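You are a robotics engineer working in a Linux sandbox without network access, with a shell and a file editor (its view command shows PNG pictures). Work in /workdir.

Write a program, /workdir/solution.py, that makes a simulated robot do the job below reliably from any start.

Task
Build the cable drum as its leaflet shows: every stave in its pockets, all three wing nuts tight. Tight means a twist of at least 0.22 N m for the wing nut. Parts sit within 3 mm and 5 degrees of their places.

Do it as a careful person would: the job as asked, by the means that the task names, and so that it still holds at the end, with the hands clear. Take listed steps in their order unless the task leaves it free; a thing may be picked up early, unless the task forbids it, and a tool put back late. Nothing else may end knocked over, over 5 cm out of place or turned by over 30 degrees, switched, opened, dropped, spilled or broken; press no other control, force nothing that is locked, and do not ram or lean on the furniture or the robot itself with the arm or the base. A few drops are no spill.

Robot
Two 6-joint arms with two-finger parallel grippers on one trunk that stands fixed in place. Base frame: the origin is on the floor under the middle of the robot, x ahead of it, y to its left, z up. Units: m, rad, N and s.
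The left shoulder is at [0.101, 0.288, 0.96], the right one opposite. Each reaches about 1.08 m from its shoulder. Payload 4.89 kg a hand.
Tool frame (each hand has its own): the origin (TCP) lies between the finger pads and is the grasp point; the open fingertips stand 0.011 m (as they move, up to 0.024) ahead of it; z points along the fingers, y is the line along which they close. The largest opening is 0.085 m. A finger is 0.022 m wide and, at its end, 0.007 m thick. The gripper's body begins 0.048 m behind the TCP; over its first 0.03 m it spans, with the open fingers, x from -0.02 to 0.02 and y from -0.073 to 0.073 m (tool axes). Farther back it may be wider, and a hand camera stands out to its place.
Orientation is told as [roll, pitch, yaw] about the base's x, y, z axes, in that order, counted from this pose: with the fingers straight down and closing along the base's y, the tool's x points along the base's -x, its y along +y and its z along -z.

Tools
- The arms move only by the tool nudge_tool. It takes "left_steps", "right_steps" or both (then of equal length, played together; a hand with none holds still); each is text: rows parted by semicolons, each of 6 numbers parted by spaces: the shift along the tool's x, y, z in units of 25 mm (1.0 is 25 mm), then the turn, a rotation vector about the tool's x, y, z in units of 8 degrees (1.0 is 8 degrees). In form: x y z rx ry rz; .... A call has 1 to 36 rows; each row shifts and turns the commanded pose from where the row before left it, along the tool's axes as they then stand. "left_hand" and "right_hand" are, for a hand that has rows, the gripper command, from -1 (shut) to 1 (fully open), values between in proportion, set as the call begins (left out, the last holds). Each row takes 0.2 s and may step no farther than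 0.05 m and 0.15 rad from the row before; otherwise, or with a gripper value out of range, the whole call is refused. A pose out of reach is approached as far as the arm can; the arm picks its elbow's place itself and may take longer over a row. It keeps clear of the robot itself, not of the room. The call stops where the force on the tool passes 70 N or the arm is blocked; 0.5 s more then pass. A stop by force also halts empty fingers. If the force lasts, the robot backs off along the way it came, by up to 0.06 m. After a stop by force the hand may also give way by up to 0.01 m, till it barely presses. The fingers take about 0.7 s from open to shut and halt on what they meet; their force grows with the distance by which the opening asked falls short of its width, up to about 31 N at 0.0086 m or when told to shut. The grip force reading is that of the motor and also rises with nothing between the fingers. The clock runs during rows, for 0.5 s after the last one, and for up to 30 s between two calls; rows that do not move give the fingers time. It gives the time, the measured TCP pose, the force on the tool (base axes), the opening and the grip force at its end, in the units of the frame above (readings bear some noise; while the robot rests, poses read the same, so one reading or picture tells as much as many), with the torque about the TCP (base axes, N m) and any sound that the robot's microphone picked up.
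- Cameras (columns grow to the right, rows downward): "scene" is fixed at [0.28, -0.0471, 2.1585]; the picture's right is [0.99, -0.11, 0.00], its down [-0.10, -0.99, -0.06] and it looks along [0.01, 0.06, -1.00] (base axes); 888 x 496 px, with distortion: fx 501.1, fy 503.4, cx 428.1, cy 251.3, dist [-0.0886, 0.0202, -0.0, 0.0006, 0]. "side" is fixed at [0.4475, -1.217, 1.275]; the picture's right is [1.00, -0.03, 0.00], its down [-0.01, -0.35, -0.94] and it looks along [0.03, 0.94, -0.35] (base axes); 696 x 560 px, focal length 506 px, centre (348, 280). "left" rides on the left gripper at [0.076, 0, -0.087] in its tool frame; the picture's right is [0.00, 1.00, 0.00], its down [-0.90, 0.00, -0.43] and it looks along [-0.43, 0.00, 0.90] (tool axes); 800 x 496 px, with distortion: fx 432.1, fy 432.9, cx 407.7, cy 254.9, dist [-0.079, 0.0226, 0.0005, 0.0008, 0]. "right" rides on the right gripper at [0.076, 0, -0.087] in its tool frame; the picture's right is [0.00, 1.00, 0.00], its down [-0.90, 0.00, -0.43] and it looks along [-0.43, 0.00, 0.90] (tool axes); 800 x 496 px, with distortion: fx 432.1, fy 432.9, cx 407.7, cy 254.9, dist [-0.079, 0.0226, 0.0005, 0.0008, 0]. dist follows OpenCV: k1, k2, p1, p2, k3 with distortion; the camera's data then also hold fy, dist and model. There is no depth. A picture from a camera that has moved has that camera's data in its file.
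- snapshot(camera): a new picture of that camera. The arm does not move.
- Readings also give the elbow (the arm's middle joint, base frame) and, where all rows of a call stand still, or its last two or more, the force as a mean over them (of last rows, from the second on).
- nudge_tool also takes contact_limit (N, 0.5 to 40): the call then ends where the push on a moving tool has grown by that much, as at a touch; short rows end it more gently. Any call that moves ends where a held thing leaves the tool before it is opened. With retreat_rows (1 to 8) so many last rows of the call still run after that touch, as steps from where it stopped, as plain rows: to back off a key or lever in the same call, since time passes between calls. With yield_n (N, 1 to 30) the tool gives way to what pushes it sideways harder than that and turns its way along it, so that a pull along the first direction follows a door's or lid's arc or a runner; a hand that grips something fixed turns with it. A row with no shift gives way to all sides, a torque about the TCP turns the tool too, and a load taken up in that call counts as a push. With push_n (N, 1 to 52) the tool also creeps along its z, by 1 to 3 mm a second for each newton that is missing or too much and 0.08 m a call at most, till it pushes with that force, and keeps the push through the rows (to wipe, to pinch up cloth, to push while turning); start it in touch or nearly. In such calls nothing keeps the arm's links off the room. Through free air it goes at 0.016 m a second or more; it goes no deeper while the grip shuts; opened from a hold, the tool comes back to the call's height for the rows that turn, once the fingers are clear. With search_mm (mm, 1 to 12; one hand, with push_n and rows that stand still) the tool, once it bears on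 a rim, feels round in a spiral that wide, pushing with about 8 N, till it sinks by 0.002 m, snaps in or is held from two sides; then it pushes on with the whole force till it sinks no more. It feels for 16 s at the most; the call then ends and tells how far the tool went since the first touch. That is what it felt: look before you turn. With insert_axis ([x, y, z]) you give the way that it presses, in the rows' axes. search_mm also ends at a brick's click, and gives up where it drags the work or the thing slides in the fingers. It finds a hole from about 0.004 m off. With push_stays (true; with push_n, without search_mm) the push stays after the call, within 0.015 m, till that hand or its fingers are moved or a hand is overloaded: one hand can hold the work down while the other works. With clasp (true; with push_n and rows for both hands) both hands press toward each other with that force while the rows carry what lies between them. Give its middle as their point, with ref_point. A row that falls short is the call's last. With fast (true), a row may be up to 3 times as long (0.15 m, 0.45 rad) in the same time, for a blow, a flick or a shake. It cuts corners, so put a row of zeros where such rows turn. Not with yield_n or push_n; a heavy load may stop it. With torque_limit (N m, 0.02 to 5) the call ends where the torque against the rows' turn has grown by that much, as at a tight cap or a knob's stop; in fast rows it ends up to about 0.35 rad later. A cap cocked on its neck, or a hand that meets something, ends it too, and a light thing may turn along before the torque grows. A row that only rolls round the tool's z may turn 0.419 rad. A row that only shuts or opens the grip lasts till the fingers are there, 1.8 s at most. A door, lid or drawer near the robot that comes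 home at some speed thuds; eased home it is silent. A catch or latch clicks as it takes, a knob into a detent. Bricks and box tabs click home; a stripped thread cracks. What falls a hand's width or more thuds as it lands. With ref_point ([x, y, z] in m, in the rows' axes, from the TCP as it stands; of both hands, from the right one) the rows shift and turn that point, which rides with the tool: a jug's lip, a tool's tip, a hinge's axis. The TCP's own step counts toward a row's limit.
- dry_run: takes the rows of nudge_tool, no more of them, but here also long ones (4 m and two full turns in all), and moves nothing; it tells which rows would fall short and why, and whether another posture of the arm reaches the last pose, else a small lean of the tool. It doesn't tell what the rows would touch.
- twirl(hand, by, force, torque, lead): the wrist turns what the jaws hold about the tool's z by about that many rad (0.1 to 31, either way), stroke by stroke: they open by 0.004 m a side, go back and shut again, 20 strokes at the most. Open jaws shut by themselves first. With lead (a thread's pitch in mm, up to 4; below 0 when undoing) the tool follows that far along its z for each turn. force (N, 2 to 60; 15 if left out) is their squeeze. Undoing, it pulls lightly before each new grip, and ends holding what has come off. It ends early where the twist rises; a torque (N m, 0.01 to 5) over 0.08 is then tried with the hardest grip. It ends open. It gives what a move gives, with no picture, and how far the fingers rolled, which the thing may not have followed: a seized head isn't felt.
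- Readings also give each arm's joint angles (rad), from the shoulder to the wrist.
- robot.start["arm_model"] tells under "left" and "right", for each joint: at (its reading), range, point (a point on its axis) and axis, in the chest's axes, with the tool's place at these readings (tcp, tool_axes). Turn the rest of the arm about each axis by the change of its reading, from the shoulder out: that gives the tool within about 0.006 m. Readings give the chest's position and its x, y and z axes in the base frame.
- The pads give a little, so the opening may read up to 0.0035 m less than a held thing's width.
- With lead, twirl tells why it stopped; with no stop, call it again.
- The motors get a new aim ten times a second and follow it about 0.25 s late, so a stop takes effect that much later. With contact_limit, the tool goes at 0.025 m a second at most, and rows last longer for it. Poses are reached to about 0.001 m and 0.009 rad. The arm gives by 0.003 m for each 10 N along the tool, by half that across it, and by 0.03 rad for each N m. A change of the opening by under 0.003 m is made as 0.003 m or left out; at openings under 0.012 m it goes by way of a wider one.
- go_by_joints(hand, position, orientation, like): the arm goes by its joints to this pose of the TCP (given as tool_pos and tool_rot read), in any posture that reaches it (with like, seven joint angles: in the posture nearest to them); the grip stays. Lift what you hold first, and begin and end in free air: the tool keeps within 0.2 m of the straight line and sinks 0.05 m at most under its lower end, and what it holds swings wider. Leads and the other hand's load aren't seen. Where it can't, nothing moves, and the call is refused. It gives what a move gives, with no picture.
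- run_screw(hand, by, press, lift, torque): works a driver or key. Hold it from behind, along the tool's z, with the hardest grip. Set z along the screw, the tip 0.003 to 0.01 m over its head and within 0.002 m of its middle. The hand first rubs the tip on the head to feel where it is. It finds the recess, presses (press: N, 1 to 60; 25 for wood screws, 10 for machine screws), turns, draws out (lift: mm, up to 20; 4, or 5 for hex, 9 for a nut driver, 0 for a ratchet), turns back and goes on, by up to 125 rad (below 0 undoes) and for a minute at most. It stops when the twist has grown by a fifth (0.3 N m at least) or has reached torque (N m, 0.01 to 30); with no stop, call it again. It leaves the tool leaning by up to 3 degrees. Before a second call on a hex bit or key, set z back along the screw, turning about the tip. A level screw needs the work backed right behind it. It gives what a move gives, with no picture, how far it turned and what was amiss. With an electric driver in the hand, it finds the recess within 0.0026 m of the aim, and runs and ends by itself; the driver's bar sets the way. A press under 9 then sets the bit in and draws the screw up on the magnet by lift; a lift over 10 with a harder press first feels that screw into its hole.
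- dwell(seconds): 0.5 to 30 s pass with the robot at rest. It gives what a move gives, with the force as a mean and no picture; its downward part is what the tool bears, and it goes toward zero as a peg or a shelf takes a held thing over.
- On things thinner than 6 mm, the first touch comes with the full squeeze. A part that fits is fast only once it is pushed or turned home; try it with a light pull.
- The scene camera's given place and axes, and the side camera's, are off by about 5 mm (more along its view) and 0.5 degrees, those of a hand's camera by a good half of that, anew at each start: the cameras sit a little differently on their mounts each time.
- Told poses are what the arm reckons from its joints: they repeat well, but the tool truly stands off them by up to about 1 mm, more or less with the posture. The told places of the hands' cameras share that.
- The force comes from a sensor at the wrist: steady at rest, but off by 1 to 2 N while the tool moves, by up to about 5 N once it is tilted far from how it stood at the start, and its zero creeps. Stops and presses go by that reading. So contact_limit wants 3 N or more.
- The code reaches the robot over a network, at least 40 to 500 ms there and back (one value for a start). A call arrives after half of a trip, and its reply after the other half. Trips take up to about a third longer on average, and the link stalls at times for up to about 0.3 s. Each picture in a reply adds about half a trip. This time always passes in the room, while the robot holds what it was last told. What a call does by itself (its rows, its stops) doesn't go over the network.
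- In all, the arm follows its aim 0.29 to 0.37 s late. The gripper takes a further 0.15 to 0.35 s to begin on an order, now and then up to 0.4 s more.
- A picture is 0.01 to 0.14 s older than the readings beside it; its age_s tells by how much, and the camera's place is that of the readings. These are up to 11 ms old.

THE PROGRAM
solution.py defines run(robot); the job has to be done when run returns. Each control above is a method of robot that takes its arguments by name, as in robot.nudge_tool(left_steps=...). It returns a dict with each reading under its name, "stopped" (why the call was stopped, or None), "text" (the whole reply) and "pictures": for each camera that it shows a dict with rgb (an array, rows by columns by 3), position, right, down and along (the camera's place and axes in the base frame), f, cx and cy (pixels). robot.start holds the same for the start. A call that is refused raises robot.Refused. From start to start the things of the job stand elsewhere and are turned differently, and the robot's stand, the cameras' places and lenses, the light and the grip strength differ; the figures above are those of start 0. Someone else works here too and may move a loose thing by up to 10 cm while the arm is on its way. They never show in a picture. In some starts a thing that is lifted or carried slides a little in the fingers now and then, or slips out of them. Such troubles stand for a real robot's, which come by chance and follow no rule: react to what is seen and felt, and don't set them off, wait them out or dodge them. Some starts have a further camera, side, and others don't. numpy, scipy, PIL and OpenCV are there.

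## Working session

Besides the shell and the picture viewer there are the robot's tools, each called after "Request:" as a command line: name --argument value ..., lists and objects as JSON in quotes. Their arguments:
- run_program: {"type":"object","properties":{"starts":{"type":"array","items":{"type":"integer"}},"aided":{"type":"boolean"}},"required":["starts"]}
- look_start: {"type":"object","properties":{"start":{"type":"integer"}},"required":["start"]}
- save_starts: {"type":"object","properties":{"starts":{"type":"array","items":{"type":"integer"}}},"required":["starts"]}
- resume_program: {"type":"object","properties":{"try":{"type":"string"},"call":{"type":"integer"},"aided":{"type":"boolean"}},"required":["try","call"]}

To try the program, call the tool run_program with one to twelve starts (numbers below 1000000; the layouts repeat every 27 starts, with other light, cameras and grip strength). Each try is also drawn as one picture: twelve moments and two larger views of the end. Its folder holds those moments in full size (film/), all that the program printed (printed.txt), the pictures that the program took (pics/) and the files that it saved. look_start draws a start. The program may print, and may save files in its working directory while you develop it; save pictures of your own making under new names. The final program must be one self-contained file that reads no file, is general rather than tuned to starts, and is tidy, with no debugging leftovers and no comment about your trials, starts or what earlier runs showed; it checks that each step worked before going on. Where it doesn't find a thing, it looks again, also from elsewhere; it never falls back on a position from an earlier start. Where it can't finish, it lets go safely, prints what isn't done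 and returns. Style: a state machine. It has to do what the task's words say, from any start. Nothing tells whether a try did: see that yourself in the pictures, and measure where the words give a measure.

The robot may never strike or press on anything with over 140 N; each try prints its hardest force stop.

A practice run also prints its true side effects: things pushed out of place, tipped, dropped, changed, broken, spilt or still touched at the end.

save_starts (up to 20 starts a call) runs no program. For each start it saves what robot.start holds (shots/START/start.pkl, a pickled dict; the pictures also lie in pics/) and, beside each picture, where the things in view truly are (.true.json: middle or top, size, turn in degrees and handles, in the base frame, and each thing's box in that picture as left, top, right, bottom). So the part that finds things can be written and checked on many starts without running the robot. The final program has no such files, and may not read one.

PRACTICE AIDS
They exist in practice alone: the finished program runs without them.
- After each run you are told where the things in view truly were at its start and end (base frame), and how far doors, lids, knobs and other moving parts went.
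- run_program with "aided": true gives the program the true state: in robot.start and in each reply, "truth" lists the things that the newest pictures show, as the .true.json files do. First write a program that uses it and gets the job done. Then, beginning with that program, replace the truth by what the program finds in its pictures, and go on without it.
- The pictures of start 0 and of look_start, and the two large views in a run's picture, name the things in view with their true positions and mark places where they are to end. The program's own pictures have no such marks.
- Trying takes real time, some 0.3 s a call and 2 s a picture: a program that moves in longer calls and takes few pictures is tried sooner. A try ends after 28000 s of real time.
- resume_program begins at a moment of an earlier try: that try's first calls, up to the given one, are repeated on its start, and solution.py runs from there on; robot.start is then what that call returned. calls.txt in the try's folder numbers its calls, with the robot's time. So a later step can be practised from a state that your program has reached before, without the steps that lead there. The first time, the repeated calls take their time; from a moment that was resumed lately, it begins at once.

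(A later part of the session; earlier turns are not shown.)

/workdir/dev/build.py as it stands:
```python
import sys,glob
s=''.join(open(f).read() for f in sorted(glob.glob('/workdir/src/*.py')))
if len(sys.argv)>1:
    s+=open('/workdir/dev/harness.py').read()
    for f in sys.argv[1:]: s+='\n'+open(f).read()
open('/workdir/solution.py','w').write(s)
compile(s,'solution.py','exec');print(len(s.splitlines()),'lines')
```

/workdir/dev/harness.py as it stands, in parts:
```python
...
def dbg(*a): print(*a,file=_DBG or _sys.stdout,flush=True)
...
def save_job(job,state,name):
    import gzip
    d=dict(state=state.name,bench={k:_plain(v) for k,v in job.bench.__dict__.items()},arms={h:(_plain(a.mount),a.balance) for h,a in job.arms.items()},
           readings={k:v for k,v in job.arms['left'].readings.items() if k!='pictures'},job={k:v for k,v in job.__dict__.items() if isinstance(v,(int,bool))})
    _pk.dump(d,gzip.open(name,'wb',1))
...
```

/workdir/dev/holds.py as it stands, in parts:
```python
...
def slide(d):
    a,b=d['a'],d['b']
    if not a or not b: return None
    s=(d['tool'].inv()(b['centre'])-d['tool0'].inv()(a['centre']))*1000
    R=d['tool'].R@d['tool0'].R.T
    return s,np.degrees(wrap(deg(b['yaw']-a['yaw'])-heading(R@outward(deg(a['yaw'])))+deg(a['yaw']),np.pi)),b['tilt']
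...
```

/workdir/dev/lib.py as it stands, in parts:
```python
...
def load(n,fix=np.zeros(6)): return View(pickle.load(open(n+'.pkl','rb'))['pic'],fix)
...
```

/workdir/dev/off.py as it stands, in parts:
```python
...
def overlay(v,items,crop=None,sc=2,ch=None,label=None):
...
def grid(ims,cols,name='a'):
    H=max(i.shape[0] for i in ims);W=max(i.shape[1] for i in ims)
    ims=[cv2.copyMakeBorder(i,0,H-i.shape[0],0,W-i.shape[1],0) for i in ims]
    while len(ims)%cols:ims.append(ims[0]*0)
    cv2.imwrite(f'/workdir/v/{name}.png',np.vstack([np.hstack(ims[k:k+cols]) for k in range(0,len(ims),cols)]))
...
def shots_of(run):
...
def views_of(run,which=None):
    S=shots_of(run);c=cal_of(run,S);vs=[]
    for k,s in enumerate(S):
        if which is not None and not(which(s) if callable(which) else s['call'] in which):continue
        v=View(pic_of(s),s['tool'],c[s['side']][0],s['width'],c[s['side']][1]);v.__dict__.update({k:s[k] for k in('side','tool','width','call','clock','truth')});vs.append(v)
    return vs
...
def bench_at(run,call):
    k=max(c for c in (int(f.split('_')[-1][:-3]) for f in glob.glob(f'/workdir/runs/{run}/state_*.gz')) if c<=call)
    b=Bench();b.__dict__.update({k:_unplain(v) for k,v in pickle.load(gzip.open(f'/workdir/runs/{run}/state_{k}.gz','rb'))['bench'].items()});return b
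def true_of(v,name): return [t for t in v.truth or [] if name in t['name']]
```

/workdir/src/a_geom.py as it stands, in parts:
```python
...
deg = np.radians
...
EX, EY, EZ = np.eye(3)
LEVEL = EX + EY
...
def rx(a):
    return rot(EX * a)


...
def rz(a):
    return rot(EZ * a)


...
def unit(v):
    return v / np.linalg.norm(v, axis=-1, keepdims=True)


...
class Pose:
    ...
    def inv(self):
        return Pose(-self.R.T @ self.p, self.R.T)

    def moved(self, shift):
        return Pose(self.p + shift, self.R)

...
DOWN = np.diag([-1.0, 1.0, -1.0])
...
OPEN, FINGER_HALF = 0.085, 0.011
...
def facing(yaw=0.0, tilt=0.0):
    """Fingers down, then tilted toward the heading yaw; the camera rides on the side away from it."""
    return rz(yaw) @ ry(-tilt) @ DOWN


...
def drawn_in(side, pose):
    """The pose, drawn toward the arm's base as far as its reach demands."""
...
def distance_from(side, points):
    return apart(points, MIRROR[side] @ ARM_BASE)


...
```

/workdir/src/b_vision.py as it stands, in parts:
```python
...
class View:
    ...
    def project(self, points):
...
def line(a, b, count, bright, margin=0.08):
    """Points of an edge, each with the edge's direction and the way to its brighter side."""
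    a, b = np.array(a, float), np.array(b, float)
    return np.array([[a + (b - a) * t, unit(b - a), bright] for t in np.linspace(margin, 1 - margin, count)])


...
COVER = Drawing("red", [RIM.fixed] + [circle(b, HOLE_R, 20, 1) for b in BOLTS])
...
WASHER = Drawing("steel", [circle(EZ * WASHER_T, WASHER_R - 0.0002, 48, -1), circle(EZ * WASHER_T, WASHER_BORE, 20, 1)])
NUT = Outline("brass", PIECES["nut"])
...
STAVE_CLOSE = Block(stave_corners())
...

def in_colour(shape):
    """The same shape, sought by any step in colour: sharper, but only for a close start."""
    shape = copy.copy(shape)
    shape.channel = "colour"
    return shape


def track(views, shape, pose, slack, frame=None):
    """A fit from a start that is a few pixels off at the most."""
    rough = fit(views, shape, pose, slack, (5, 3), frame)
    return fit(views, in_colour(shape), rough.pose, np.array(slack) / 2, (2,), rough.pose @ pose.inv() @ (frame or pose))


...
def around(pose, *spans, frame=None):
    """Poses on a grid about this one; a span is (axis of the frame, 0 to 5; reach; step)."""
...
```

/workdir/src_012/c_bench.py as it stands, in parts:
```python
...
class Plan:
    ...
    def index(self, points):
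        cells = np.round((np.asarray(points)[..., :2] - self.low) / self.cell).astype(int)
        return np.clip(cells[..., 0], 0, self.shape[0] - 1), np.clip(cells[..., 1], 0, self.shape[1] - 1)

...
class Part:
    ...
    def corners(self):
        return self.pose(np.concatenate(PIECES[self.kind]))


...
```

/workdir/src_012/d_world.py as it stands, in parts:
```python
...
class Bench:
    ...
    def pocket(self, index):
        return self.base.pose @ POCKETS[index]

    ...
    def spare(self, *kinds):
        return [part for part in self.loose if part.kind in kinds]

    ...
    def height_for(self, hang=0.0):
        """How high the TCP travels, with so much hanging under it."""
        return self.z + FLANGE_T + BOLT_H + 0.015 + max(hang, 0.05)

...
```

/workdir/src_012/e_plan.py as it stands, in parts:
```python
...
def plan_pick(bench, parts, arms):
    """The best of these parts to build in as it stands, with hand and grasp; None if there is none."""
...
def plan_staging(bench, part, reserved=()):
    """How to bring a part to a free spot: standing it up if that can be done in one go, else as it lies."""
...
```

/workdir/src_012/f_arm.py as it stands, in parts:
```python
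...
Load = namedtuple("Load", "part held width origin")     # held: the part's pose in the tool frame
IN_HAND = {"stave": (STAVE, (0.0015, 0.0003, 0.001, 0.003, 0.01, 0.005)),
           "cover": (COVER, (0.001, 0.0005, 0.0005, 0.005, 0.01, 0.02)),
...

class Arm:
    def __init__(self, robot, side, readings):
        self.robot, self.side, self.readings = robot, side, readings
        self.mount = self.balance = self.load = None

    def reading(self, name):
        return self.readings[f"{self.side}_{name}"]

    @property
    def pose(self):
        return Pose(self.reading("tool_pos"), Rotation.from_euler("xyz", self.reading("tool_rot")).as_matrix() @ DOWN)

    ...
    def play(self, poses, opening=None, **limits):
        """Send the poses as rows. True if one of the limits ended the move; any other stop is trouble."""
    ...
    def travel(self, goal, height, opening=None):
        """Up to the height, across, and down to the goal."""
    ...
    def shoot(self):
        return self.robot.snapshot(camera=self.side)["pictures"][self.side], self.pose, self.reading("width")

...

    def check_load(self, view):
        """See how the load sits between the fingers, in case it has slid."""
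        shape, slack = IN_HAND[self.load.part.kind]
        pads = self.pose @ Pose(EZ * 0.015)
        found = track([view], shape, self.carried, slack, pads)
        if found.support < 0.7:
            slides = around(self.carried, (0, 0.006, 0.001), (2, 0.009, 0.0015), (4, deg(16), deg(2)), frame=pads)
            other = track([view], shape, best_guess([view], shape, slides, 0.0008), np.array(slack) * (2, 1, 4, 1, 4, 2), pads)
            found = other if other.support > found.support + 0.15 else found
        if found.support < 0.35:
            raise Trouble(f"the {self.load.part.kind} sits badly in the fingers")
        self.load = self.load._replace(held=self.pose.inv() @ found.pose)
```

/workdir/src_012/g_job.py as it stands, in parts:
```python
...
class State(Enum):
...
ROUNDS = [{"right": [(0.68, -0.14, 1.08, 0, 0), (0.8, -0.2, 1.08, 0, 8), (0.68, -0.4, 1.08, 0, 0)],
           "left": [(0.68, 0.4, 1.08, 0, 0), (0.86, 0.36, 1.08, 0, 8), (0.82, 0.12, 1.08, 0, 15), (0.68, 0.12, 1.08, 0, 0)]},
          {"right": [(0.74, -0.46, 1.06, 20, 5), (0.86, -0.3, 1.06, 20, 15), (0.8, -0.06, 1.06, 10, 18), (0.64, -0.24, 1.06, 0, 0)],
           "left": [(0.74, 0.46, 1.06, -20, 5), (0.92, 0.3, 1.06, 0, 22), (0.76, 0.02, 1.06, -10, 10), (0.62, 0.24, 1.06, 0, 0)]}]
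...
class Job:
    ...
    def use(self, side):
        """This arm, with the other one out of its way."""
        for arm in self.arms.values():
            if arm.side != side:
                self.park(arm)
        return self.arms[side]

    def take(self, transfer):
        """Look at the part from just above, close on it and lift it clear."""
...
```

```bash
cd /workdir; python3 - <<'E'
import re
s=open('src/f_arm.py').read()
a=s.index('IN_HAND = {');b=s.index('class Arm')
s=s[:a]+'''# How a held part shows, how exactly it is gripped, and the ways (tool axis, reach, step) in which it may slide.
IN_HAND = {"stave": (STAVE_CLOSE, (0.0015, 0.0003, 0.0015, 0.005, 0.02, 0.005),
                     [(0, 0.008, 0.002), (2, 0.015, 0.0015), (4, deg(15), deg(3))]),
           "cover": (COVER, (0.001, 0.0005, 0.001, 0.005, 0.01, 0.03),
                     [(0, 0.006, 0.002), (2, 0.008, 0.002), (4, deg(12), deg(2)), (5, deg(16), deg(2))]),
           "washer": (WASHER, (0.001, 0.0003, 0.0003, 0, 0.005, 0), [(0, 0.008, 0.002)]),
           "nut": (NUT, (0.001, 0.0005, 0.0005, 0.01, 0.03, 0.03),
                   [(0, 0.006, 0.002), (2, 0.006, 0.002), (3, deg(12), deg(4)), (4, deg(20), deg(5)), (5, deg(12), deg(4))])}


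'''+s[b:]
a=s.index('    def check_load')
s=s[:a]+'''    def check_load(self, view):
        """See how the load sits between the fingers, in case it has slid. False if that cannot be told."""
        shape, slack, slides = IN_HAND[self.load.part.kind]
        pads = self.pose @ Pose(EZ * 0.015)
        found = track([view], shape, self.carried, slack, pads)
        slid = best_fit(track([view], shape, pose, slack, pads) for span in slides for pose in around(self.carried, span, frame=pads))
        if slid.support > max(0.8, found.support + 0.06):
            found = slid
        if found.support > 0.35:
            self.load = self.load._replace(held=self.pose.inv() @ found.pose)
        return found.support > 0.35
'''
open('src/f_arm.py','w').write(s)
s=open('src/b_vision.py').read()
s=s.replace('''def in_colour(shape):''','''def best_fit(fits):
    return max(fits, key=lambda f: f.count * f.support)


def in_colour(shape):''')
open('src/b_vision.py','w').write(s)
E
cat > dev/x_drops.py <<'E'
RESUME={}
def STOP(job,state): return job.troubles>3 or job.done
_choose=Job.choose
def _toss(job,arm,target,rng):
    d=unit((target-arm.pose.p)*LEVEL)
    h=job.bench.height_for(arm.pose.p[2]-Part(arm.load.part.kind,arm.carried).corners[:,2].min())
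    R=arm.pose.R if arm.pose.lean<0.3 else DOWN
    job.travel(arm,drawn_in(arm.side,Pose([*(target-d*0.075)[:2],h],R)))
    w=arm.load.width;arm.load=None
    arm.play([drawn_in(arm.side,p) for p in arm.line(arm.pose,arm.pose.moved(d*0.16),0.04)],min(OPEN,w+0.03))
    dbg('toss',f'[{job.robot.n}]',target)
def choose(job):
    b=job.bench
    if not hasattr(job,'rng'): job.rng=np.random.default_rng(int(job.robot.start['left_tool_pos'][0]*1e4));job.k=int(job.rng.integers(2,7))
    if len(b.filled)<job.k: return _choose(job)
    rng=job.rng
    places=[b.rack.middle,b.cover.middle,b.base.middle,b.rack.middle]
    rng.shuffle(places)
    for kind,place in zip(('washer','nut','washer','nut'),places):
        try:
            t=plan_pick(b,b.spare(kind),job.arms) or next((t for t in (plan_staging(b,p) for p in b.spare(kind)) if t),None)
            if not t: continue
            target=place+rng.uniform(-0.06,0.06,3)*LEVEL
            if distance_from(t.side,target)>0.86: target=b.base.middle+rng.uniform(-0.08,0.08,3)*LEVEL
            _toss(job,job.take(t),target,rng)
        except Trouble as e:
            dbg('x',e)
            for a in job.arms.values(): a.load=None
    for _ in range(2):
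        try:
            t=plan_pick(b,b.spare('stave'),job.arms)
            f=rng.uniform(0.15,1.0);target=t.part.middle*(1-f)+b.pocket(int(rng.integers(9))).p*f
            _toss(job,job.take(t),target,rng)
        except Trouble as e:
            dbg('x',e)
            for a in job.arms.values(): a.load=None
    save_job(job,State.SURVEY,f'state_{job.robot.n}.gz');dbg('pics from',job.robot.n)
    for vantages in ROUNDS:
        for side in vantages:
            arm=job.use(side)
            for x,y,z,yaw,tilt in vantages[side]:
                job.travel(arm,drawn_in(side,Pose((x,y,z),facing(deg(yaw),deg(tilt)))),OPEN);arm.shoot()
    job.done=True
    return State.END
Job.choose=choose
E
python3 dev/build.py dev/x_drops.py
```

```text
1723 lines
```

Request:
run_program --starts '[13,14,15,16,17,18,19,20]' --aided true

```text
start 13: the program ran to its end; ended at 358 s after 192 calls; force stops 0; side effects: none; picture: runs/013_start13/film.png
truly, at the start (base frame, m): bolted drum flange middle [0.836, -0.073, 0.806], turned 89.0 degrees; bushed drum flange middle [0.81, -0.355, 0.783], turned -90.0 degrees; drum stave middle [0.82, 0.163, 0.796], turned -90.0 degrees; drum stave middle [0.82, 0.235, 0.796], turned -90.0 degrees; drum stave middle [0.82, 0.307, 0.796], turned -90.0 degrees; drum stave middle [0.875, 0.163, 0.796], turned -90.0 degrees; drum stave middle [0.875, 0.235, 0.796], turned -90.0 degrees; drum stave middle [0.875, 0.307, 0.796], turned -90.0 degrees; drum stave middle [0.93, 0.163, 0.796], turned -90.0 degrees; drum stave middle [0.93, 0.235, 0.796], turned -90.0 degrees; drum stave middle [0.93, 0.307, 0.796], turned -90.0 degrees; thick washer middle [1.009, 0.118, 0.744], turned -4.0 degrees; thick washer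 middle [0.72, 0.239, 0.744], turned -45.0 degrees; thick washer middle [0.997, 0.233, 0.744], turned -22.0 degrees; wing nut middle [0.635, 0.326, 0.748], turned -108.0 degrees; wing nut middle [0.653, 0.133, 0.748], turned 166.0 degrees
truly, at the end (base frame, m): bolted drum flange middle [0.746, -0.011, 0.806], turned 60.0 degrees; bushed drum flange middle [0.81, -0.355, 0.783], turned -90.0 degrees; drum stave middle [0.771, -0.082, 0.797], turned -159.0 degrees; drum stave middle [0.72, -0.082, 0.797], turned 160.0 degrees; drum stave middle [0.749, 0.039, 0.805], turned -42.0 degrees; drum stave middle [0.869, 0.164, 0.796], turned -90.0 degrees; drum stave middle [0.875, 0.235, 0.796], turned -90.0 degrees; drum stave middle [0.881, 0.308, 0.796], turned -90.0 degrees; drum stave middle [0.917, 0.077, 0.746], turned -92.0 degrees; drum stave middle [0.898, 0.123, 0.767], turned -34.0 degrees; drum stave middle [0.93, 0.307, 0.796], turned -90.0 degrees; thick washer middle [1.009, 0.118, 0.744], turned -4.0 degrees; thick washer middle [0.853, 0.25, 0.766], turned -11.0 degrees; thick washer middle [0.997, 0.233, 0.744], turned -22.0 degrees; wing nut middle [0.871, 0.262, 0.77], turned 30.0 degrees; wing nut middle [0.678, -0.125, 0.751], turned -68.0 degrees
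[63] SET_STAVE: the stave has slipped
[81] SURVEY: the stave rack is not in sight
t 358.3 real 586

start 14: the program ran to its end; ended at 575 s after 276 calls; force stops 0; side effects: none; picture: runs/013_start14/film.png
truly, at the start (base frame, m): bolted drum flange middle [0.831, -0.04, 0.806], turned -177.0 degrees; bushed drum flange middle [0.81, -0.355, 0.783], turned -90.0 degrees; drum stave middle [0.82, 0.163, 0.796], turned -90.0 degrees; drum stave middle [0.82, 0.235, 0.796], turned -90.0 degrees; drum stave middle [0.82, 0.307, 0.796], turned -90.0 degrees; drum stave middle [0.875, 0.163, 0.796], turned -90.0 degrees; drum stave middle [0.875, 0.235, 0.796], turned -90.0 degrees; drum stave middle [0.875, 0.307, 0.796], turned -90.0 degrees; drum stave middle [0.93, 0.163, 0.796], turned -90.0 degrees; drum stave middle [0.93, 0.235, 0.796], turned -90.0 degrees; drum stave middle [0.93, 0.307, 0.796], turned -90.0 degrees; thick washer middle [0.632, -0.073, 0.744], turned 99.0 degrees; thick washer middle [0.68, 0.154, 0.744], turned 74.0 degrees; thick washer middle [0.779, 0.143, 0.744], turned 69.0 degrees; wing nut middle [0.644, -0.003, 0.748], turned 54.0 degrees; wing nut middle [0.623, 0.244, 0.748], turned -136.0 degrees
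truly, at the end (base frame, m): bolted drum flange middle [0.75, 0.0, 0.806], turned -167.0 degrees; bushed drum flange middle [0.81, -0.355, 0.783], turned -90.0 degrees; drum stave middle [0.822, -0.022, 0.797], turned -107.0 degrees; drum stave middle [0.791, -0.062, 0.797], turned -147.0 degrees; drum stave middle [0.741, -0.075, 0.797], turned 173.0 degrees; drum stave middle [0.875, 0.163, 0.796], turned -90.0 degrees; drum stave middle [0.784, 0.067, 0.797], turned -27.0 degrees; drum stave middle [0.811, 0.025, 0.797], turned -67.0 degrees; drum stave middle [0.953, -0.078, 0.746], turned -129.0 degrees; drum stave middle [0.89, 0.151, 0.812], turned -90.0 degrees; drum stave middle [0.93, 0.307, 0.796], turned -90.0 degrees; thick washer middle [0.73, -0.007, 0.759], turned 99.0 degrees; thick washer middle [0.644, 0.174, 0.744], turned 67.0 degrees; thick washer middle [0.694, 0.23, 0.744], turned 83.0 degrees; wing nut middle [0.708, -0.06, 0.763], turned 91.0 degrees; wing nut middle [0.698, -0.037, 0.76], turned -112.0 degrees
[49] STAGE: the washer has slipped
t 574.1 real 915

start 15: the program ran to its end; ended at 275 s after 128 calls; force stops 0; side effects: cd nut0 is still touched; picture: runs/013_start15/film.png
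truly, at the start (base frame, m): bolted drum flange middle [0.825, -0.065, 0.806], turned -88.0 degrees; bushed drum flange middle [0.81, -0.355, 0.783], turned -90.0 degrees; drum stave middle [0.82, 0.163, 0.796], turned -90.0 degrees; drum stave middle [0.82, 0.235, 0.796], turned -90.0 degrees; drum stave middle [0.82, 0.307, 0.796], turned -90.0 degrees; drum stave middle [0.875, 0.163, 0.796], turned -90.0 degrees; drum stave middle [0.875, 0.235, 0.796], turned -90.0 degrees; drum stave middle [0.875, 0.307, 0.796], turned -90.0 degrees; drum stave middle [0.93, 0.163, 0.796], turned -90.0 degrees; drum stave middle [0.93, 0.235, 0.796], turned -90.0 degrees; drum stave middle [0.93, 0.307, 0.796], turned -90.0 degrees; thick washer middle [0.663, -0.152, 0.744], turned -176.0 degrees; thick washer middle [0.77, 0.386, 0.744], turned -122.0 degrees; thick washer middle [0.704, 0.433, 0.744], turned 52.0 degrees; wing nut middle [0.9, 0.1, 0.748], turned 81.0 degrees; wing nut middle [0.713, 0.19, 0.748], turned 50.0 degrees
truly, at the end (base frame, m): bolted drum flange middle [0.75, -0.005, 0.806], turned -74.0 degrees; bushed drum flange middle [0.81, -0.355, 0.783], turned -90.0 degrees; drum stave middle [0.82, 0.163, 0.796], turned -90.0 degrees; drum stave middle [0.82, 0.235, 0.796], turned -90.0 degrees; drum stave middle [0.82, 0.307, 0.796], turned -90.0 degrees; drum stave middle [0.875, 0.163, 0.796], turned -90.0 degrees; drum stave middle [0.875, 0.235, 0.796], turned -90.0 degrees; drum stave middle [0.875, 0.307, 0.796], turned -90.0 degrees; drum stave middle [0.93, 0.163, 0.796], turned -90.0 degrees; drum stave middle [0.93, 0.235, 0.796], turned -90.0 degrees; drum stave middle [0.93, 0.307, 0.796], turned -90.0 degrees; thick washer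 middle [0.65, -0.254, 0.744], turned -175.0 degrees; thick washer middle [0.77, 0.386, 0.744], turned -122.0 degrees; thick washer middle [0.704, 0.433, 0.744], turned 52.0 degrees; wing nut middle [0.914, 0.095, 0.748], turned 82.0 degrees; wing nut middle [0.675, 0.247, 0.748], turned -17.0 degrees
[59] STAGE: the fingers missed the nut
[80] STAGE: the nut is not where it was
[103] STAGE: the fingers missed the nut
[128] STAGE: the fingers missed the nut
t 275.4 real 443

start 16: the program ran to its end; ended at 387 s after 186 calls; force stops 0; side effects: none; picture: runs/013_start16/film.png
truly, at the start (base frame, m): bolted drum flange middle [0.882, -0.025, 0.806], turned -5.0 degrees; bushed drum flange middle [0.81, -0.355, 0.783], turned -90.0 degrees; drum stave middle [0.82, 0.163, 0.796], turned -90.0 degrees; drum stave middle [0.82, 0.235, 0.796], turned -90.0 degrees; drum stave middle [0.82, 0.307, 0.796], turned -90.0 degrees; drum stave middle [0.875, 0.163, 0.796], turned -90.0 degrees; drum stave middle [0.875, 0.235, 0.796], turned -90.0 degrees; drum stave middle [0.875, 0.307, 0.796], turned -90.0 degrees; drum stave middle [0.93, 0.163, 0.796], turned -90.0 degrees; drum stave middle [0.93, 0.235, 0.796], turned -90.0 degrees; drum stave middle [0.93, 0.307, 0.796], turned -90.0 degrees; thick washer middle [0.702, -0.024, 0.744], turned -105.0 degrees; thick washer middle [0.692, -0.097, 0.744], turned -30.0 degrees; thick washer middle [0.807, 0.407, 0.744], turned -179.0 degrees; wing nut middle [0.691, 0.128, 0.748], turned 148.0 degrees; wing nut middle [0.67, 0.243, 0.748], turned 147.0 degrees
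truly, at the end (base frame, m): bolted drum flange middle [0.75, -0.006, 0.806], turned -27.0 degrees; bushed drum flange middle [0.81, -0.355, 0.783], turned -90.0 degrees; drum stave middle [0.825, -0.002, 0.797], turned -87.0 degrees; drum stave middle [0.81, -0.051, 0.797], turned -127.0 degrees; drum stave middle [0.767, -0.079, 0.797], turned -167.0 degrees; drum stave middle [0.881, 0.163, 0.796], turned -90.0 degrees; drum stave middle [0.869, 0.235, 0.796], turned -90.0 degrees; drum stave middle [0.875, 0.307, 0.796], turned -90.0 degrees; drum stave middle [0.688, 0.194, 0.746], turned -90.0 degrees; drum stave middle [0.889, 0.233, 0.809], turned -90.0 degrees; drum stave middle [0.93, 0.307, 0.796], turned -90.0 degrees; thick washer middle [0.791, 0.068, 0.759], turned -148.0 degrees; thick washer middle [0.646, -0.182, 0.744], turned -22.0 degrees; thick washer middle [0.801, 0.005, 0.759], turned 171.0 degrees; wing nut middle [0.727, 0.236, 0.75], turned 10.0 degrees; wing nut middle [0.742, -0.023, 0.762], turned 86.0 degrees
t 386.3 real 651

start 17: the program ran to its end; ended at 367 s after 199 calls; force stops 0; side effects: cd washer0 on the floor; picture: runs/013_start17/film.png
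truly, at the start (base frame, m): bolted drum flange middle [0.8, -0.023, 0.806], turned -97.0 degrees; bushed drum flange middle [0.81, -0.355, 0.783], turned -90.0 degrees; drum stave middle [0.82, 0.163, 0.796], turned -90.0 degrees; drum stave middle [0.82, 0.235, 0.796], turned -90.0 degrees; drum stave middle [0.82, 0.307, 0.796], turned -90.0 degrees; drum stave middle [0.875, 0.163, 0.796], turned -90.0 degrees; drum stave middle [0.875, 0.235, 0.796], turned -90.0 degrees; drum stave middle [0.875, 0.307, 0.796], turned -90.0 degrees; drum stave middle [0.93, 0.163, 0.796], turned -90.0 degrees; drum stave middle [0.93, 0.235, 0.796], turned -90.0 degrees; drum stave middle [0.93, 0.307, 0.796], turned -90.0 degrees; thick washer middle [0.691, 0.43, 0.744], turned -96.0 degrees; thick washer middle [0.712, 0.273, 0.744], turned -68.0 degrees; thick washer middle [0.729, 0.346, 0.744], turned 20.0 degrees; wing nut middle [0.625, -0.046, 0.748], turned 61.0 degrees; wing nut middle [0.872, 0.404, 0.748], turned -23.0 degrees
truly, at the end (base frame, m): bolted drum flange middle [0.753, -0.001, 0.806], turned -80.0 degrees; bushed drum flange middle [0.81, -0.355, 0.783], turned -90.0 degrees; drum stave middle [0.828, -0.014, 0.797], turned -100.0 degrees; drum stave middle [0.802, -0.059, 0.797], turned -140.0 degrees; drum stave middle [0.754, -0.077, 0.797], turned 0.0 degrees; drum stave middle [0.875, 0.163, 0.796], turned -90.0 degrees; drum stave middle [0.875, 0.235, 0.796], turned -90.0 degrees; drum stave middle [0.875, 0.307, 0.796], turned -90.0 degrees; drum stave middle [0.621, -0.051, 0.756], turned 173.0 degrees; drum stave middle [0.915, 0.026, 0.746], turned -159.0 degrees; drum stave middle [0.93, 0.307, 0.796], turned -90.0 degrees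; thick washer middle [0.963, -0.892, 0.013], turned -17.0 degrees; thick washer middle [0.789, -0.195, 0.753], turned -88.0 degrees; thick washer middle [0.729, 0.346, 0.744], turned 20.0 degrees; wing nut middle [0.722, -0.368, 0.793], turned -42.0 degrees; wing nut middle [0.872, 0.404, 0.748], turned -23.0 degrees
[22] STAGE: the nut is not where it was
t 366.8 real 598

start 18: the program ran to its end; ended at 359 s after 190 calls; force stops 0; side effects: none; picture: runs/013_start18/film.png
truly, at the start (base frame, m): bolted drum flange middle [0.869, -0.046, 0.806], turned 101.0 degrees; bushed drum flange middle [0.81, -0.355, 0.783], turned -90.0 degrees; drum stave middle [0.82, 0.163, 0.796], turned -90.0 degrees; drum stave middle [0.82, 0.235, 0.796], turned -90.0 degrees; drum stave middle [0.82, 0.307, 0.796], turned -90.0 degrees; drum stave middle [0.875, 0.163, 0.796], turned -90.0 degrees; drum stave middle [0.875, 0.235, 0.796], turned -90.0 degrees; drum stave middle [0.875, 0.307, 0.796], turned -90.0 degrees; drum stave middle [0.93, 0.163, 0.796], turned -90.0 degrees; drum stave middle [0.93, 0.235, 0.796], turned -90.0 degrees; drum stave middle [0.93, 0.307, 0.796], turned -90.0 degrees; thick washer middle [0.685, 0.385, 0.744], turned 157.0 degrees; thick washer middle [0.716, 0.207, 0.744], turned -92.0 degrees; thick washer middle [0.675, 0.126, 0.744], turned 143.0 degrees; wing nut middle [0.661, 0.205, 0.748], turned -48.0 degrees; wing nut middle [0.648, 0.042, 0.748], turned 151.0 degrees
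truly, at the end (base frame, m): bolted drum flange middle [0.749, -0.006, 0.806], turned 81.0 degrees; bushed drum flange middle [0.81, -0.355, 0.783], turned -90.0 degrees; drum stave middle [0.833, -0.019, 0.797], turned -99.0 degrees; drum stave middle [0.798, -0.062, 0.797], turned -139.0 degrees; drum stave middle [0.75, -0.081, 0.797], turned -179.0 degrees; drum stave middle [0.875, 0.162, 0.796], turned -90.0 degrees; drum stave middle [0.875, 0.235, 0.796], turned -90.0 degrees; drum stave middle [0.805, 0.028, 0.797], turned -59.0 degrees; drum stave middle [0.828, 0.078, 0.766], turned 10.0 degrees; drum stave middle [0.866, 0.1, 0.763], turned -79.0 degrees; drum stave middle [0.93, 0.307, 0.796], turned -90.0 degrees; thick washer middle [0.836, 0.21, 0.766], turned 175.0 degrees; thick washer middle [0.805, -0.004, 0.759], turned -93.0 degrees; thick washer middle [0.629, 0.254, 0.744], turned 144.0 degrees; wing nut middle [0.777, -0.034, 0.762], turned -25.0 degrees; wing nut middle [0.858, 0.074, 0.748], turned -57.0 degrees
t 358.8 real 601

start 19: the program ran to its end; ended at 429 s after 220 calls; force stops 0; side effects: none; picture: runs/013_start19/film.png
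truly, at the start (base frame, m): bolted drum flange middle [0.902, -0.066, 0.806], turned 4.0 degrees; bushed drum flange middle [0.81, -0.355, 0.783], turned -90.0 degrees; drum stave middle [0.82, 0.163, 0.796], turned -90.0 degrees; drum stave middle [0.82, 0.235, 0.796], turned -90.0 degrees; drum stave middle [0.82, 0.307, 0.796], turned -90.0 degrees; drum stave middle [0.875, 0.163, 0.796], turned -90.0 degrees; drum stave middle [0.875, 0.235, 0.796], turned -90.0 degrees; drum stave middle [0.875, 0.307, 0.796], turned -90.0 degrees; drum stave middle [0.93, 0.163, 0.796], turned -90.0 degrees; drum stave middle [0.93, 0.235, 0.796], turned -90.0 degrees; drum stave middle [0.93, 0.307, 0.796], turned -90.0 degrees; thick washer middle [0.699, 0.168, 0.744], turned -71.0 degrees; thick washer middle [0.676, 0.017, 0.744], turned 41.0 degrees; thick washer middle [1.013, 0.287, 0.744], turned -176.0 degrees; wing nut middle [0.673, 0.297, 0.748], turned 52.0 degrees; wing nut middle [0.757, 0.381, 0.748], turned 96.0 degrees
truly, at the end (base frame, m): bolted drum flange middle [0.747, -0.014, 0.806], turned -37.0 degrees; bushed drum flange middle [0.81, -0.355, 0.783], turned -90.0 degrees; drum stave middle [0.821, -0.023, 0.797], turned -97.0 degrees; drum stave middle [0.798, -0.069, 0.797], turned -138.0 degrees; drum stave middle [0.751, -0.088, 0.797], turned -178.0 degrees; drum stave middle [0.719, 0.055, 0.797], turned 22.0 degrees; drum stave middle [0.769, 0.055, 0.797], turned -18.0 degrees; drum stave middle [0.803, 0.022, 0.797], turned -58.0 degrees; drum stave middle [0.802, 0.058, 0.805], turned -37.0 degrees; drum stave middle [0.813, 0.146, 0.785], turned -178.0 degrees; drum stave middle [0.93, 0.307, 0.796], turned -90.0 degrees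; thick washer middle [0.729, -0.015, 0.759], turned -103.0 degrees; thick washer middle [0.883, 0.272, 0.766], turned 73.0 degrees; thick washer middle [1.013, 0.287, 0.744], turned -176.0 degrees; wing nut middle [0.673, 0.297, 0.748], turned 52.0 degrees; wing nut middle [0.671, 0.003, 0.76], turned 101.0 degrees
t 428.6 real 716

start 20: the program ran to its end; ended at 377 s after 211 calls; force stops 0; side effects: cd nut1 on the floor; picture: runs/013_start20/film.png
truly, at the start (base frame, m): bolted drum flange middle [0.879, -0.071, 0.806], turned 176.0 degrees; bushed drum flange middle [0.81, -0.355, 0.783], turned -90.0 degrees; drum stave middle [0.82, 0.163, 0.796], turned -90.0 degrees; drum stave middle [0.82, 0.235, 0.796], turned -90.0 degrees; drum stave middle [0.82, 0.307, 0.796], turned -90.0 degrees; drum stave middle [0.875, 0.163, 0.796], turned -90.0 degrees; drum stave middle [0.875, 0.235, 0.796], turned -90.0 degrees; drum stave middle [0.875, 0.307, 0.796], turned -90.0 degrees; drum stave middle [0.93, 0.163, 0.796], turned -90.0 degrees; drum stave middle [0.93, 0.235, 0.796], turned -90.0 degrees; drum stave middle [0.93, 0.307, 0.796], turned -90.0 degrees; thick washer middle [1.036, 0.167, 0.744], turned -179.0 degrees; thick washer middle [1.045, 0.328, 0.744], turned -76.0 degrees; thick washer middle [0.715, 0.412, 0.744], turned 12.0 degrees; wing nut middle [0.67, 0.329, 0.748], turned 52.0 degrees; wing nut middle [0.632, 0.395, 0.748], turned -26.0 degrees
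truly, at the end (base frame, m): bolted drum flange middle [0.752, -0.002, 0.806], turned -176.0 degrees; bushed drum flange middle [0.81, -0.355, 0.783], turned -90.0 degrees; drum stave middle [0.819, -0.035, 0.797], turned -116.0 degrees; drum stave middle [0.783, -0.07, 0.797], turned 24.0 degrees; drum stave middle [0.731, -0.074, 0.797], turned -16.0 degrees; drum stave middle [0.747, 0.073, 0.797], turned 4.0 degrees; drum stave middle [0.796, 0.06, 0.797], turned -36.0 degrees; drum stave middle [0.825, 0.017, 0.797], turned -75.0 degrees; drum stave middle [0.895, 0.17, 0.812], turned -91.0 degrees; drum stave middle [0.925, 0.092, 0.746], turned -90.0 degrees; drum stave middle [0.93, 0.307, 0.796], turned -90.0 degrees; thick washer middle [1.036, 0.167, 0.744], turned -179.0 degrees; thick washer middle [1.044, 0.328, 0.744], turned -72.0 degrees; thick washer middle [0.719, -0.005, 0.759], turned 8.0 degrees; wing nut middle [0.67, 0.329, 0.748], turned 52.0 degrees; wing nut middle [0.698, -0.005, 0.762], turned -103.0 degrees
t 377.3 real 635
```

```bash
cd /workdir; cat > /tmp/sv.py <<'E'
exec(open('/workdir/dev/off.py').read())
import re
def final_views(s,which=None):
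    run=f'013_start{s}';c=int(re.search(r'pics from (\d+)',open(f'/workdir/runs/{run}/debug.txt').read())[1])
    S=[x['call'] for x in shots_of(run) if x['call']>c]
    return views_of(run,[S[i] for i in which] if which is not None else S),bench_at(run,c)
E
cat > /tmp/t5.py <<'E'
exec(open('/tmp/sv.py').read())
ims=[]
for s in (13,14,16,18,19,20):
    (v,),b=final_views(s,[6])
    c=v.project(np.array([0.81,0.11,0.78]))
    ims.append(overlay(v,[],(c[0]-290,c[1]-170,c[0]+270,c[1]+190),1.3,label=s))
grid(ims,2)
E
python3 /tmp/t5.py
```

```text
(no output)
```

View /workdir/v/a.png

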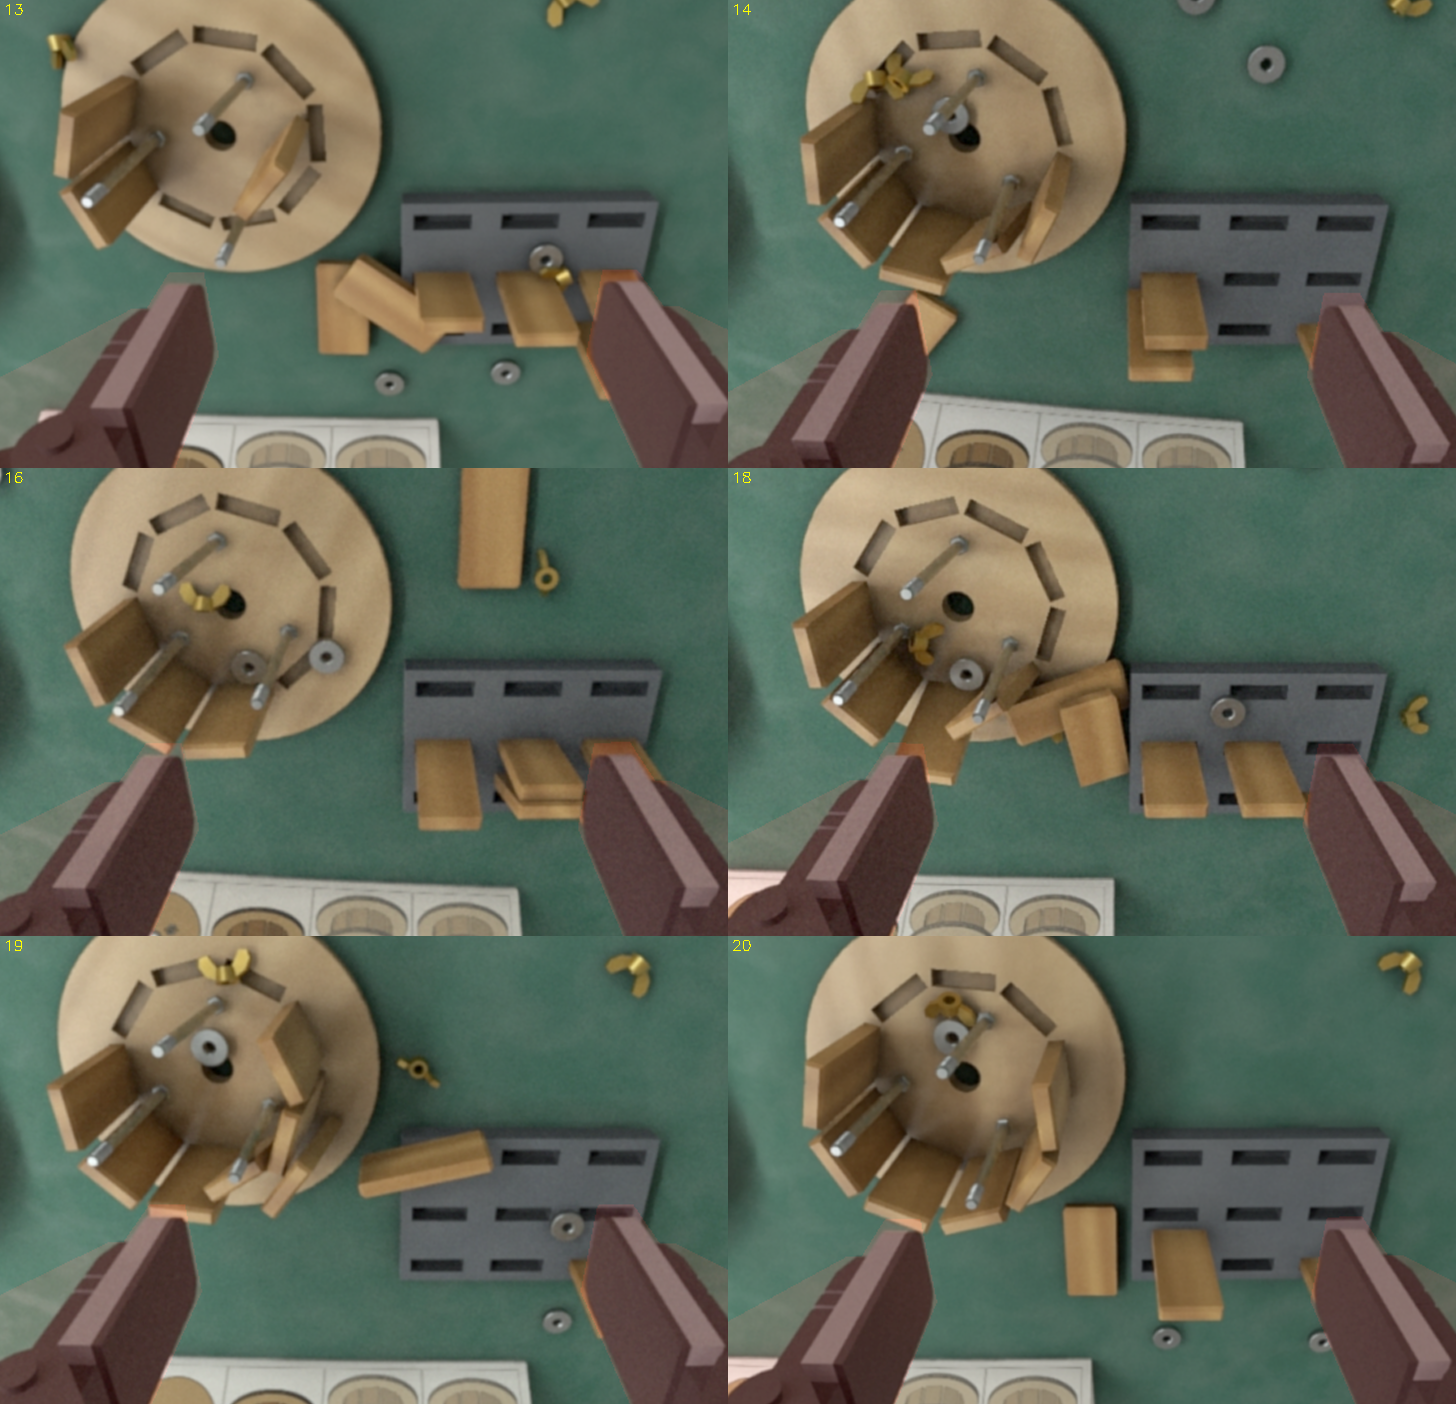

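```bash
cd /workdir; grep -v "^ *$" runs/013_start15/debug.txt | cut -c1-210 | sed -n '/^\[4[0-9]\]\|^\[5[0-9]\]/,$p' | grep -v "washer (\|base (\|cover (\|rack (" | head -48; echo; grep -v "washer (\|base (\|cover (\|rack (" runs/013_start17/debug.txt | cut -c1-210 | head -24; cat dev/calls.py
```

```text
[45] MOVE_BASE t 98.5 real 175
     [48] drum [825.2 -64.7 754.6] [0.  0.  2.3]
     [49] feel False off [-0.1 -1.1  0.4] F [-0.1, 0.1, 0.5] w 0.0337 load 
     [55] drum [750.6  -4.5 754.6] [ 0.  0. 16.]
[55] STAGE t 121.6 real 210 right nut [889.8 102.1 747.6] grasp [898.4  91.  766.7] [180.  -40.   79.7] goal [640.6 172.  747.6] [ 90.    0.  -55.3]
     [57] track refit d [ 0.2 -0.8  0. ] ang 1.0 sup 0.79 58
     [57] refit nut moved [0.2 0.2 0. ] to [890.  102.3 747.6] [90.   0.  80.7]
     [58] feel False off [-0.2 -0.  -1. ] F [-0.1, 1.5, 1.0] w 0.034 load 
!! [59] STAGE: the fingers missed the nut
[59] RECOVER t 133.4 real 226
     [78] drum [749.9  -4.7 754.6] [ 0.   0.  15.9]
     [78] z 739.6 
        nut (array([641.2, 335. , 747.6]), array([  90. ,    0. , -115.2])) 
        nut (array([903.7,  96.4, 747.6]), array([90. ,  0. , 70.2])) 
        staves 9 set()
[78] STAGE t 166.3 real 282 left nut [893.8  99.9 747.6] grasp [902.2  92.2 767.6] [180.  -20.   70.2] goal [717.8 302.9 747.6] [  90.     0.  -132.3]
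     [80] track refit d [ 0.1 -0.2  0. ] ang 0.4 sup 0.20 15
!! [80] STAGE: the nut is not where it was
[80] RECOVER t 176.0 real 293
     [98] drum [749.7  -4.6 754.6] [ 0.   0.  15.9]
     [98] z 739.6 
        nut (array([904.6,  96.5, 747.6]), array([90. ,  0. , 80.6])) 
        nut (array([674.4, 248. , 747.6]), array([ 90.,   0., -24.])) 
        nut (array([641.6, 335.7, 747.6]), array([  90. ,    0. , -113.5])) 
        staves 9 set()
[98] STAGE t 206.4 real 338 right nut [894.2  98.2 747.6] grasp [903.1  87.3 766.7] [180.  -40.   80.6] goal [640.5 172.1 747.6] [ 90.    0.  -54.4]
     [101] track refit d [-0.5 -0.6  0. ] ang 1.0 sup 0.74 54
     [101] refit nut moved [-0.5  0.4  0. ] to [893.8  98.7 747.6] [90.   0.  81.6]
     [102] feel False off [-0.5  0.2  0. ] F [-0.2, 1.5, 0.5] w 0.0333 load 
!! [103] STAGE: the fingers missed the nut
[103] RECOVER t 223.8 real 359
     [122] drum [750.   -5.  754.6] [ 0.   0.  15.9]
     [122] z 739.6 
        nut (array([908.2,  95.5, 747.6]), array([90. , -0. , 73.8])) 
        nut (array([642.1, 334.9, 747.6]), array([  90. ,    0. , -113.9])) 
        staves 9 set()
[122] STAGE t 257.1 real 421 right nut [898.1  98.4 747.6] grasp [905.6  86.6 766.7] [180.  -40.   73.8] goal [643.2 169.1 747.6] [ 90.    0.  -61.2]
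     [125] track refit d [-0.6 -2.7  0. ] ang 7.2 sup 0.65 47
     [125] refit nut moved [ 0.4 -0.7  0. ] to [898.5  97.7 747.6] [90.   0.  80.9]
     [126] feel False off [-0.7  0.5  0. ] F [-0.7, 1.5, 0.9] w 0.0327 load 
!! [128] STAGE: the fingers missed the nut

     [16] drum [799.3 -22.5 754.9] [ 0.   0.  -6.8]
     [16] z 739.9 
        nut (array([871.8, 404.6, 747.9]), array([ 90.,   0., -22.])) 
        nut (array([607.8,  51.7, 747.9]), array([ 90. ,   0. , 175.4])) 
        nut (array([624.1, -45.4, 747.9]), array([90. ,  0. , 60.8])) 
        staves 9 set()
     [18] feel True off [-0.4 -0.   9.4] F [-0.2, 0.2, 1.0] w 0.02 load 
     [19] drum [799.6 -22.6 754.2] [ 0.   0.  -6.9]
     [19] z 739.2 
        nut (array([872.3, 405.2, 747.2]), array([ 90. ,   0. , -23.9])) 
        nut (array([607.8,  51.9, 747.2]), array([ 90. ,   0. , 175.5])) 
        nut (array([624.1, -44.9, 747.2]), array([90. ,  0. , 60.8])) 
        staves 9 set()
[19] STAGE t 33.6 real 71 right nut [615.  -39.7 747.2] grasp [627.6 -46.8 763.6] [180.    0.  -29.2] goal [ 658.2 -245.5  747.2] [ 90.    0.  -51.7]
     [22] track refit d [-0.3 -0.   0. ] ang 0.1 sup 0.04 3
!! [22] STAGE: the nut is not where it was
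[22] RECOVER t 46.9 real 89
     [41] drum [799.4 -22.2 754.2] [ 0.   0.  -6.7]
     [41] z 739.2 
        nut (array([872. , 405.4, 747.2]), array([ 90. ,   0. , -22.7])) 
        nut (array([608.3,  52.6, 747.2]), array([ 90. ,   0. , 177.2])) 
        nut (array([ 608.9, -106.7,  749.7]), array([  0. ,   0. , -20.3])) 
        staves 9 set()
[41] STAGE t 75.4 real 145 left nut [607.8  42.1 747.2] grasp [609.   66.7 763.7] [-180.   -50.   -92.8] goal [640.  238.  739.2] [  0.    0.  157.5]
import sys,pickle,numpy as np
def readlog(run):
    out=[];f=open(f'/workdir/runs/{run}/log.pkl','rb')
    while True:
        try: out.append(pickle.load(f))
        except Exception: return out
L=readlog(sys.argv[1]);rng=[]
for a in sys.argv[2:]:
    if a=='-t':continue
    p=a.split('-');rng+=range(int(p[0]),int(p[-1])+1)
for i in rng:
    if i>=len(L):break
    n,k,r=L[i]
    if n=='snapshot': print(i,'snap',k['camera']);continue
    h='left' if 'left_steps' in k or k.get('hand')=='left' else 'right'
    rows=k.get(h+'_steps','').count(';')+1
    print(i,h[0],f'r{rows}',{a.replace(h+'_',''):round(b,2) if isinstance(b,float) else b for a,b in k.items() if 'steps' not in a},'t',r['clock'],(np.array(r[h+'_tool_pos'])*1000).round(1).tolist(),np.degrees(r[h+'_tool_rot']).round(1).tolist(),'F',r[h+'_contact_force'],'T',r[h+'_wrist_torque'],'w',r[h+'_width'],r[h+'_finger_force'],r['stopped'] or '',r.get('sound') or r.get('sounds') or '')
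    if '-t' in sys.argv: print(r['text'])
```

```bash
cd /workdir; python3 dev/calls.py 013_start15 58-60 102-103 126-128; cat > /tmp/t5.py <<'E'
exec(open('/tmp/sv.py').read())
ims=[]
for run,c,P in (('013_start15',57,Pose([0.9003,0.1006,0.7476],rz(deg(80.7))@rx(np.pi/2))),('013_start15',80,Pose([0.9037,0.0964,0.7476],rz(deg(70.2))@rx(np.pi/2))),('013_start15',101,Pose([0.9046,0.0965,0.7476],rz(deg(80.6))@rx(np.pi/2))),('013_start17',22,Pose([0.6241,-0.0449,0.7472],rz(deg(60.8))@rx(np.pi/2)))):
    v,=views_of(run,[c]);q=v.project(P.p);print([ (t['centre'],t['yaw'],t['tilt']) for t in true_of(v,'nut')])
    ims.append(overlay(v,[(NUT,P)],(q[0]-170,q[1]-110,q[0]+170,q[1]+110),2,label=c))
grid(ims,2)
E
python3 /tmp/t5.py
```

```text
58 r r10 {'contact_limit': 6} t 131.8 [898.7, 91.4, 765.7] [0.0, 40.0, -99.6] F [-0.1, 1.5, 1.0] T [-0.29, -0.06, -0.02] w 0.034 0.0  
59 r r1 {'hand': -1.0} t 133.4 [898.5, 91.7, 769.6] [0.1, 40.2, -98.9] F [-2.9, 1.7, 6.7] T [-0.15, -0.1, -0.09] w 0.0106 41.8  
60 r r1 {'hand': -0.47} t 135.4 [898.6, 91.7, 769.7] [0.2, 40.3, -98.9] F [-0.9, 1.3, 0.3] T [-0.21, -0.14, -0.12] w 0.0224 0.0  
102 r r10 {'contact_limit': 6} t 222.2 [902.3, 88.1, 766.7] [0.0, 39.8, -98.6] F [-0.2, 1.5, 0.5] T [-0.25, -0.07, -0.04] w 0.0333 0.1  
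103 r r1 {'hand': -1.0} t 223.8 [902.7, 88.6, 769.7] [0.1, 40.1, -98.5] F [-1.3, 1.8, 5.1] T [-0.17, -0.11, -0.07] w 0.0106 41.9  
126 r r11 {'contact_limit': 6} t 272.5 [906.7, 87.4, 766.7] [-0.3, 40.1, -99.4] F [-0.7, 1.5, 0.9] T [-0.28, -0.13, -0.07] w 0.0327 0.0  
127 r r2 {} t 273.7 [908.0, 86.6, 766.8] [-0.3, 40.1, -99.0] F [-0.5, 1.4, 0.7] T [-0.25, -0.11, -0.07] w 0.0327 0.0  
128 r r1 {'hand': -1.0} t 275.4 [907.7, 87.1, 769.9] [-0.2, 40.4, -98.8] F [-1.9, 1.6, 5.8] T [-0.13, -0.12, -0.05] w 0.0106 41.9  
[([0.9, 0.1, 0.748], 81.0, 90), ([0.675, 0.247, 0.748], -17.0, 90)]
[([0.904, 0.096, 0.748], 82.0, 90), ([0.675, 0.247, 0.748], -17.0, 90)]
[([0.904, 0.096, 0.748], 82.0, 90), ([0.675, 0.247, 0.748], -17.0, 90)]
[([0.615, -0.113, 0.753], -12.0, 38), ([0.872, 0.404, 0.748], -23.0, 90)]
```

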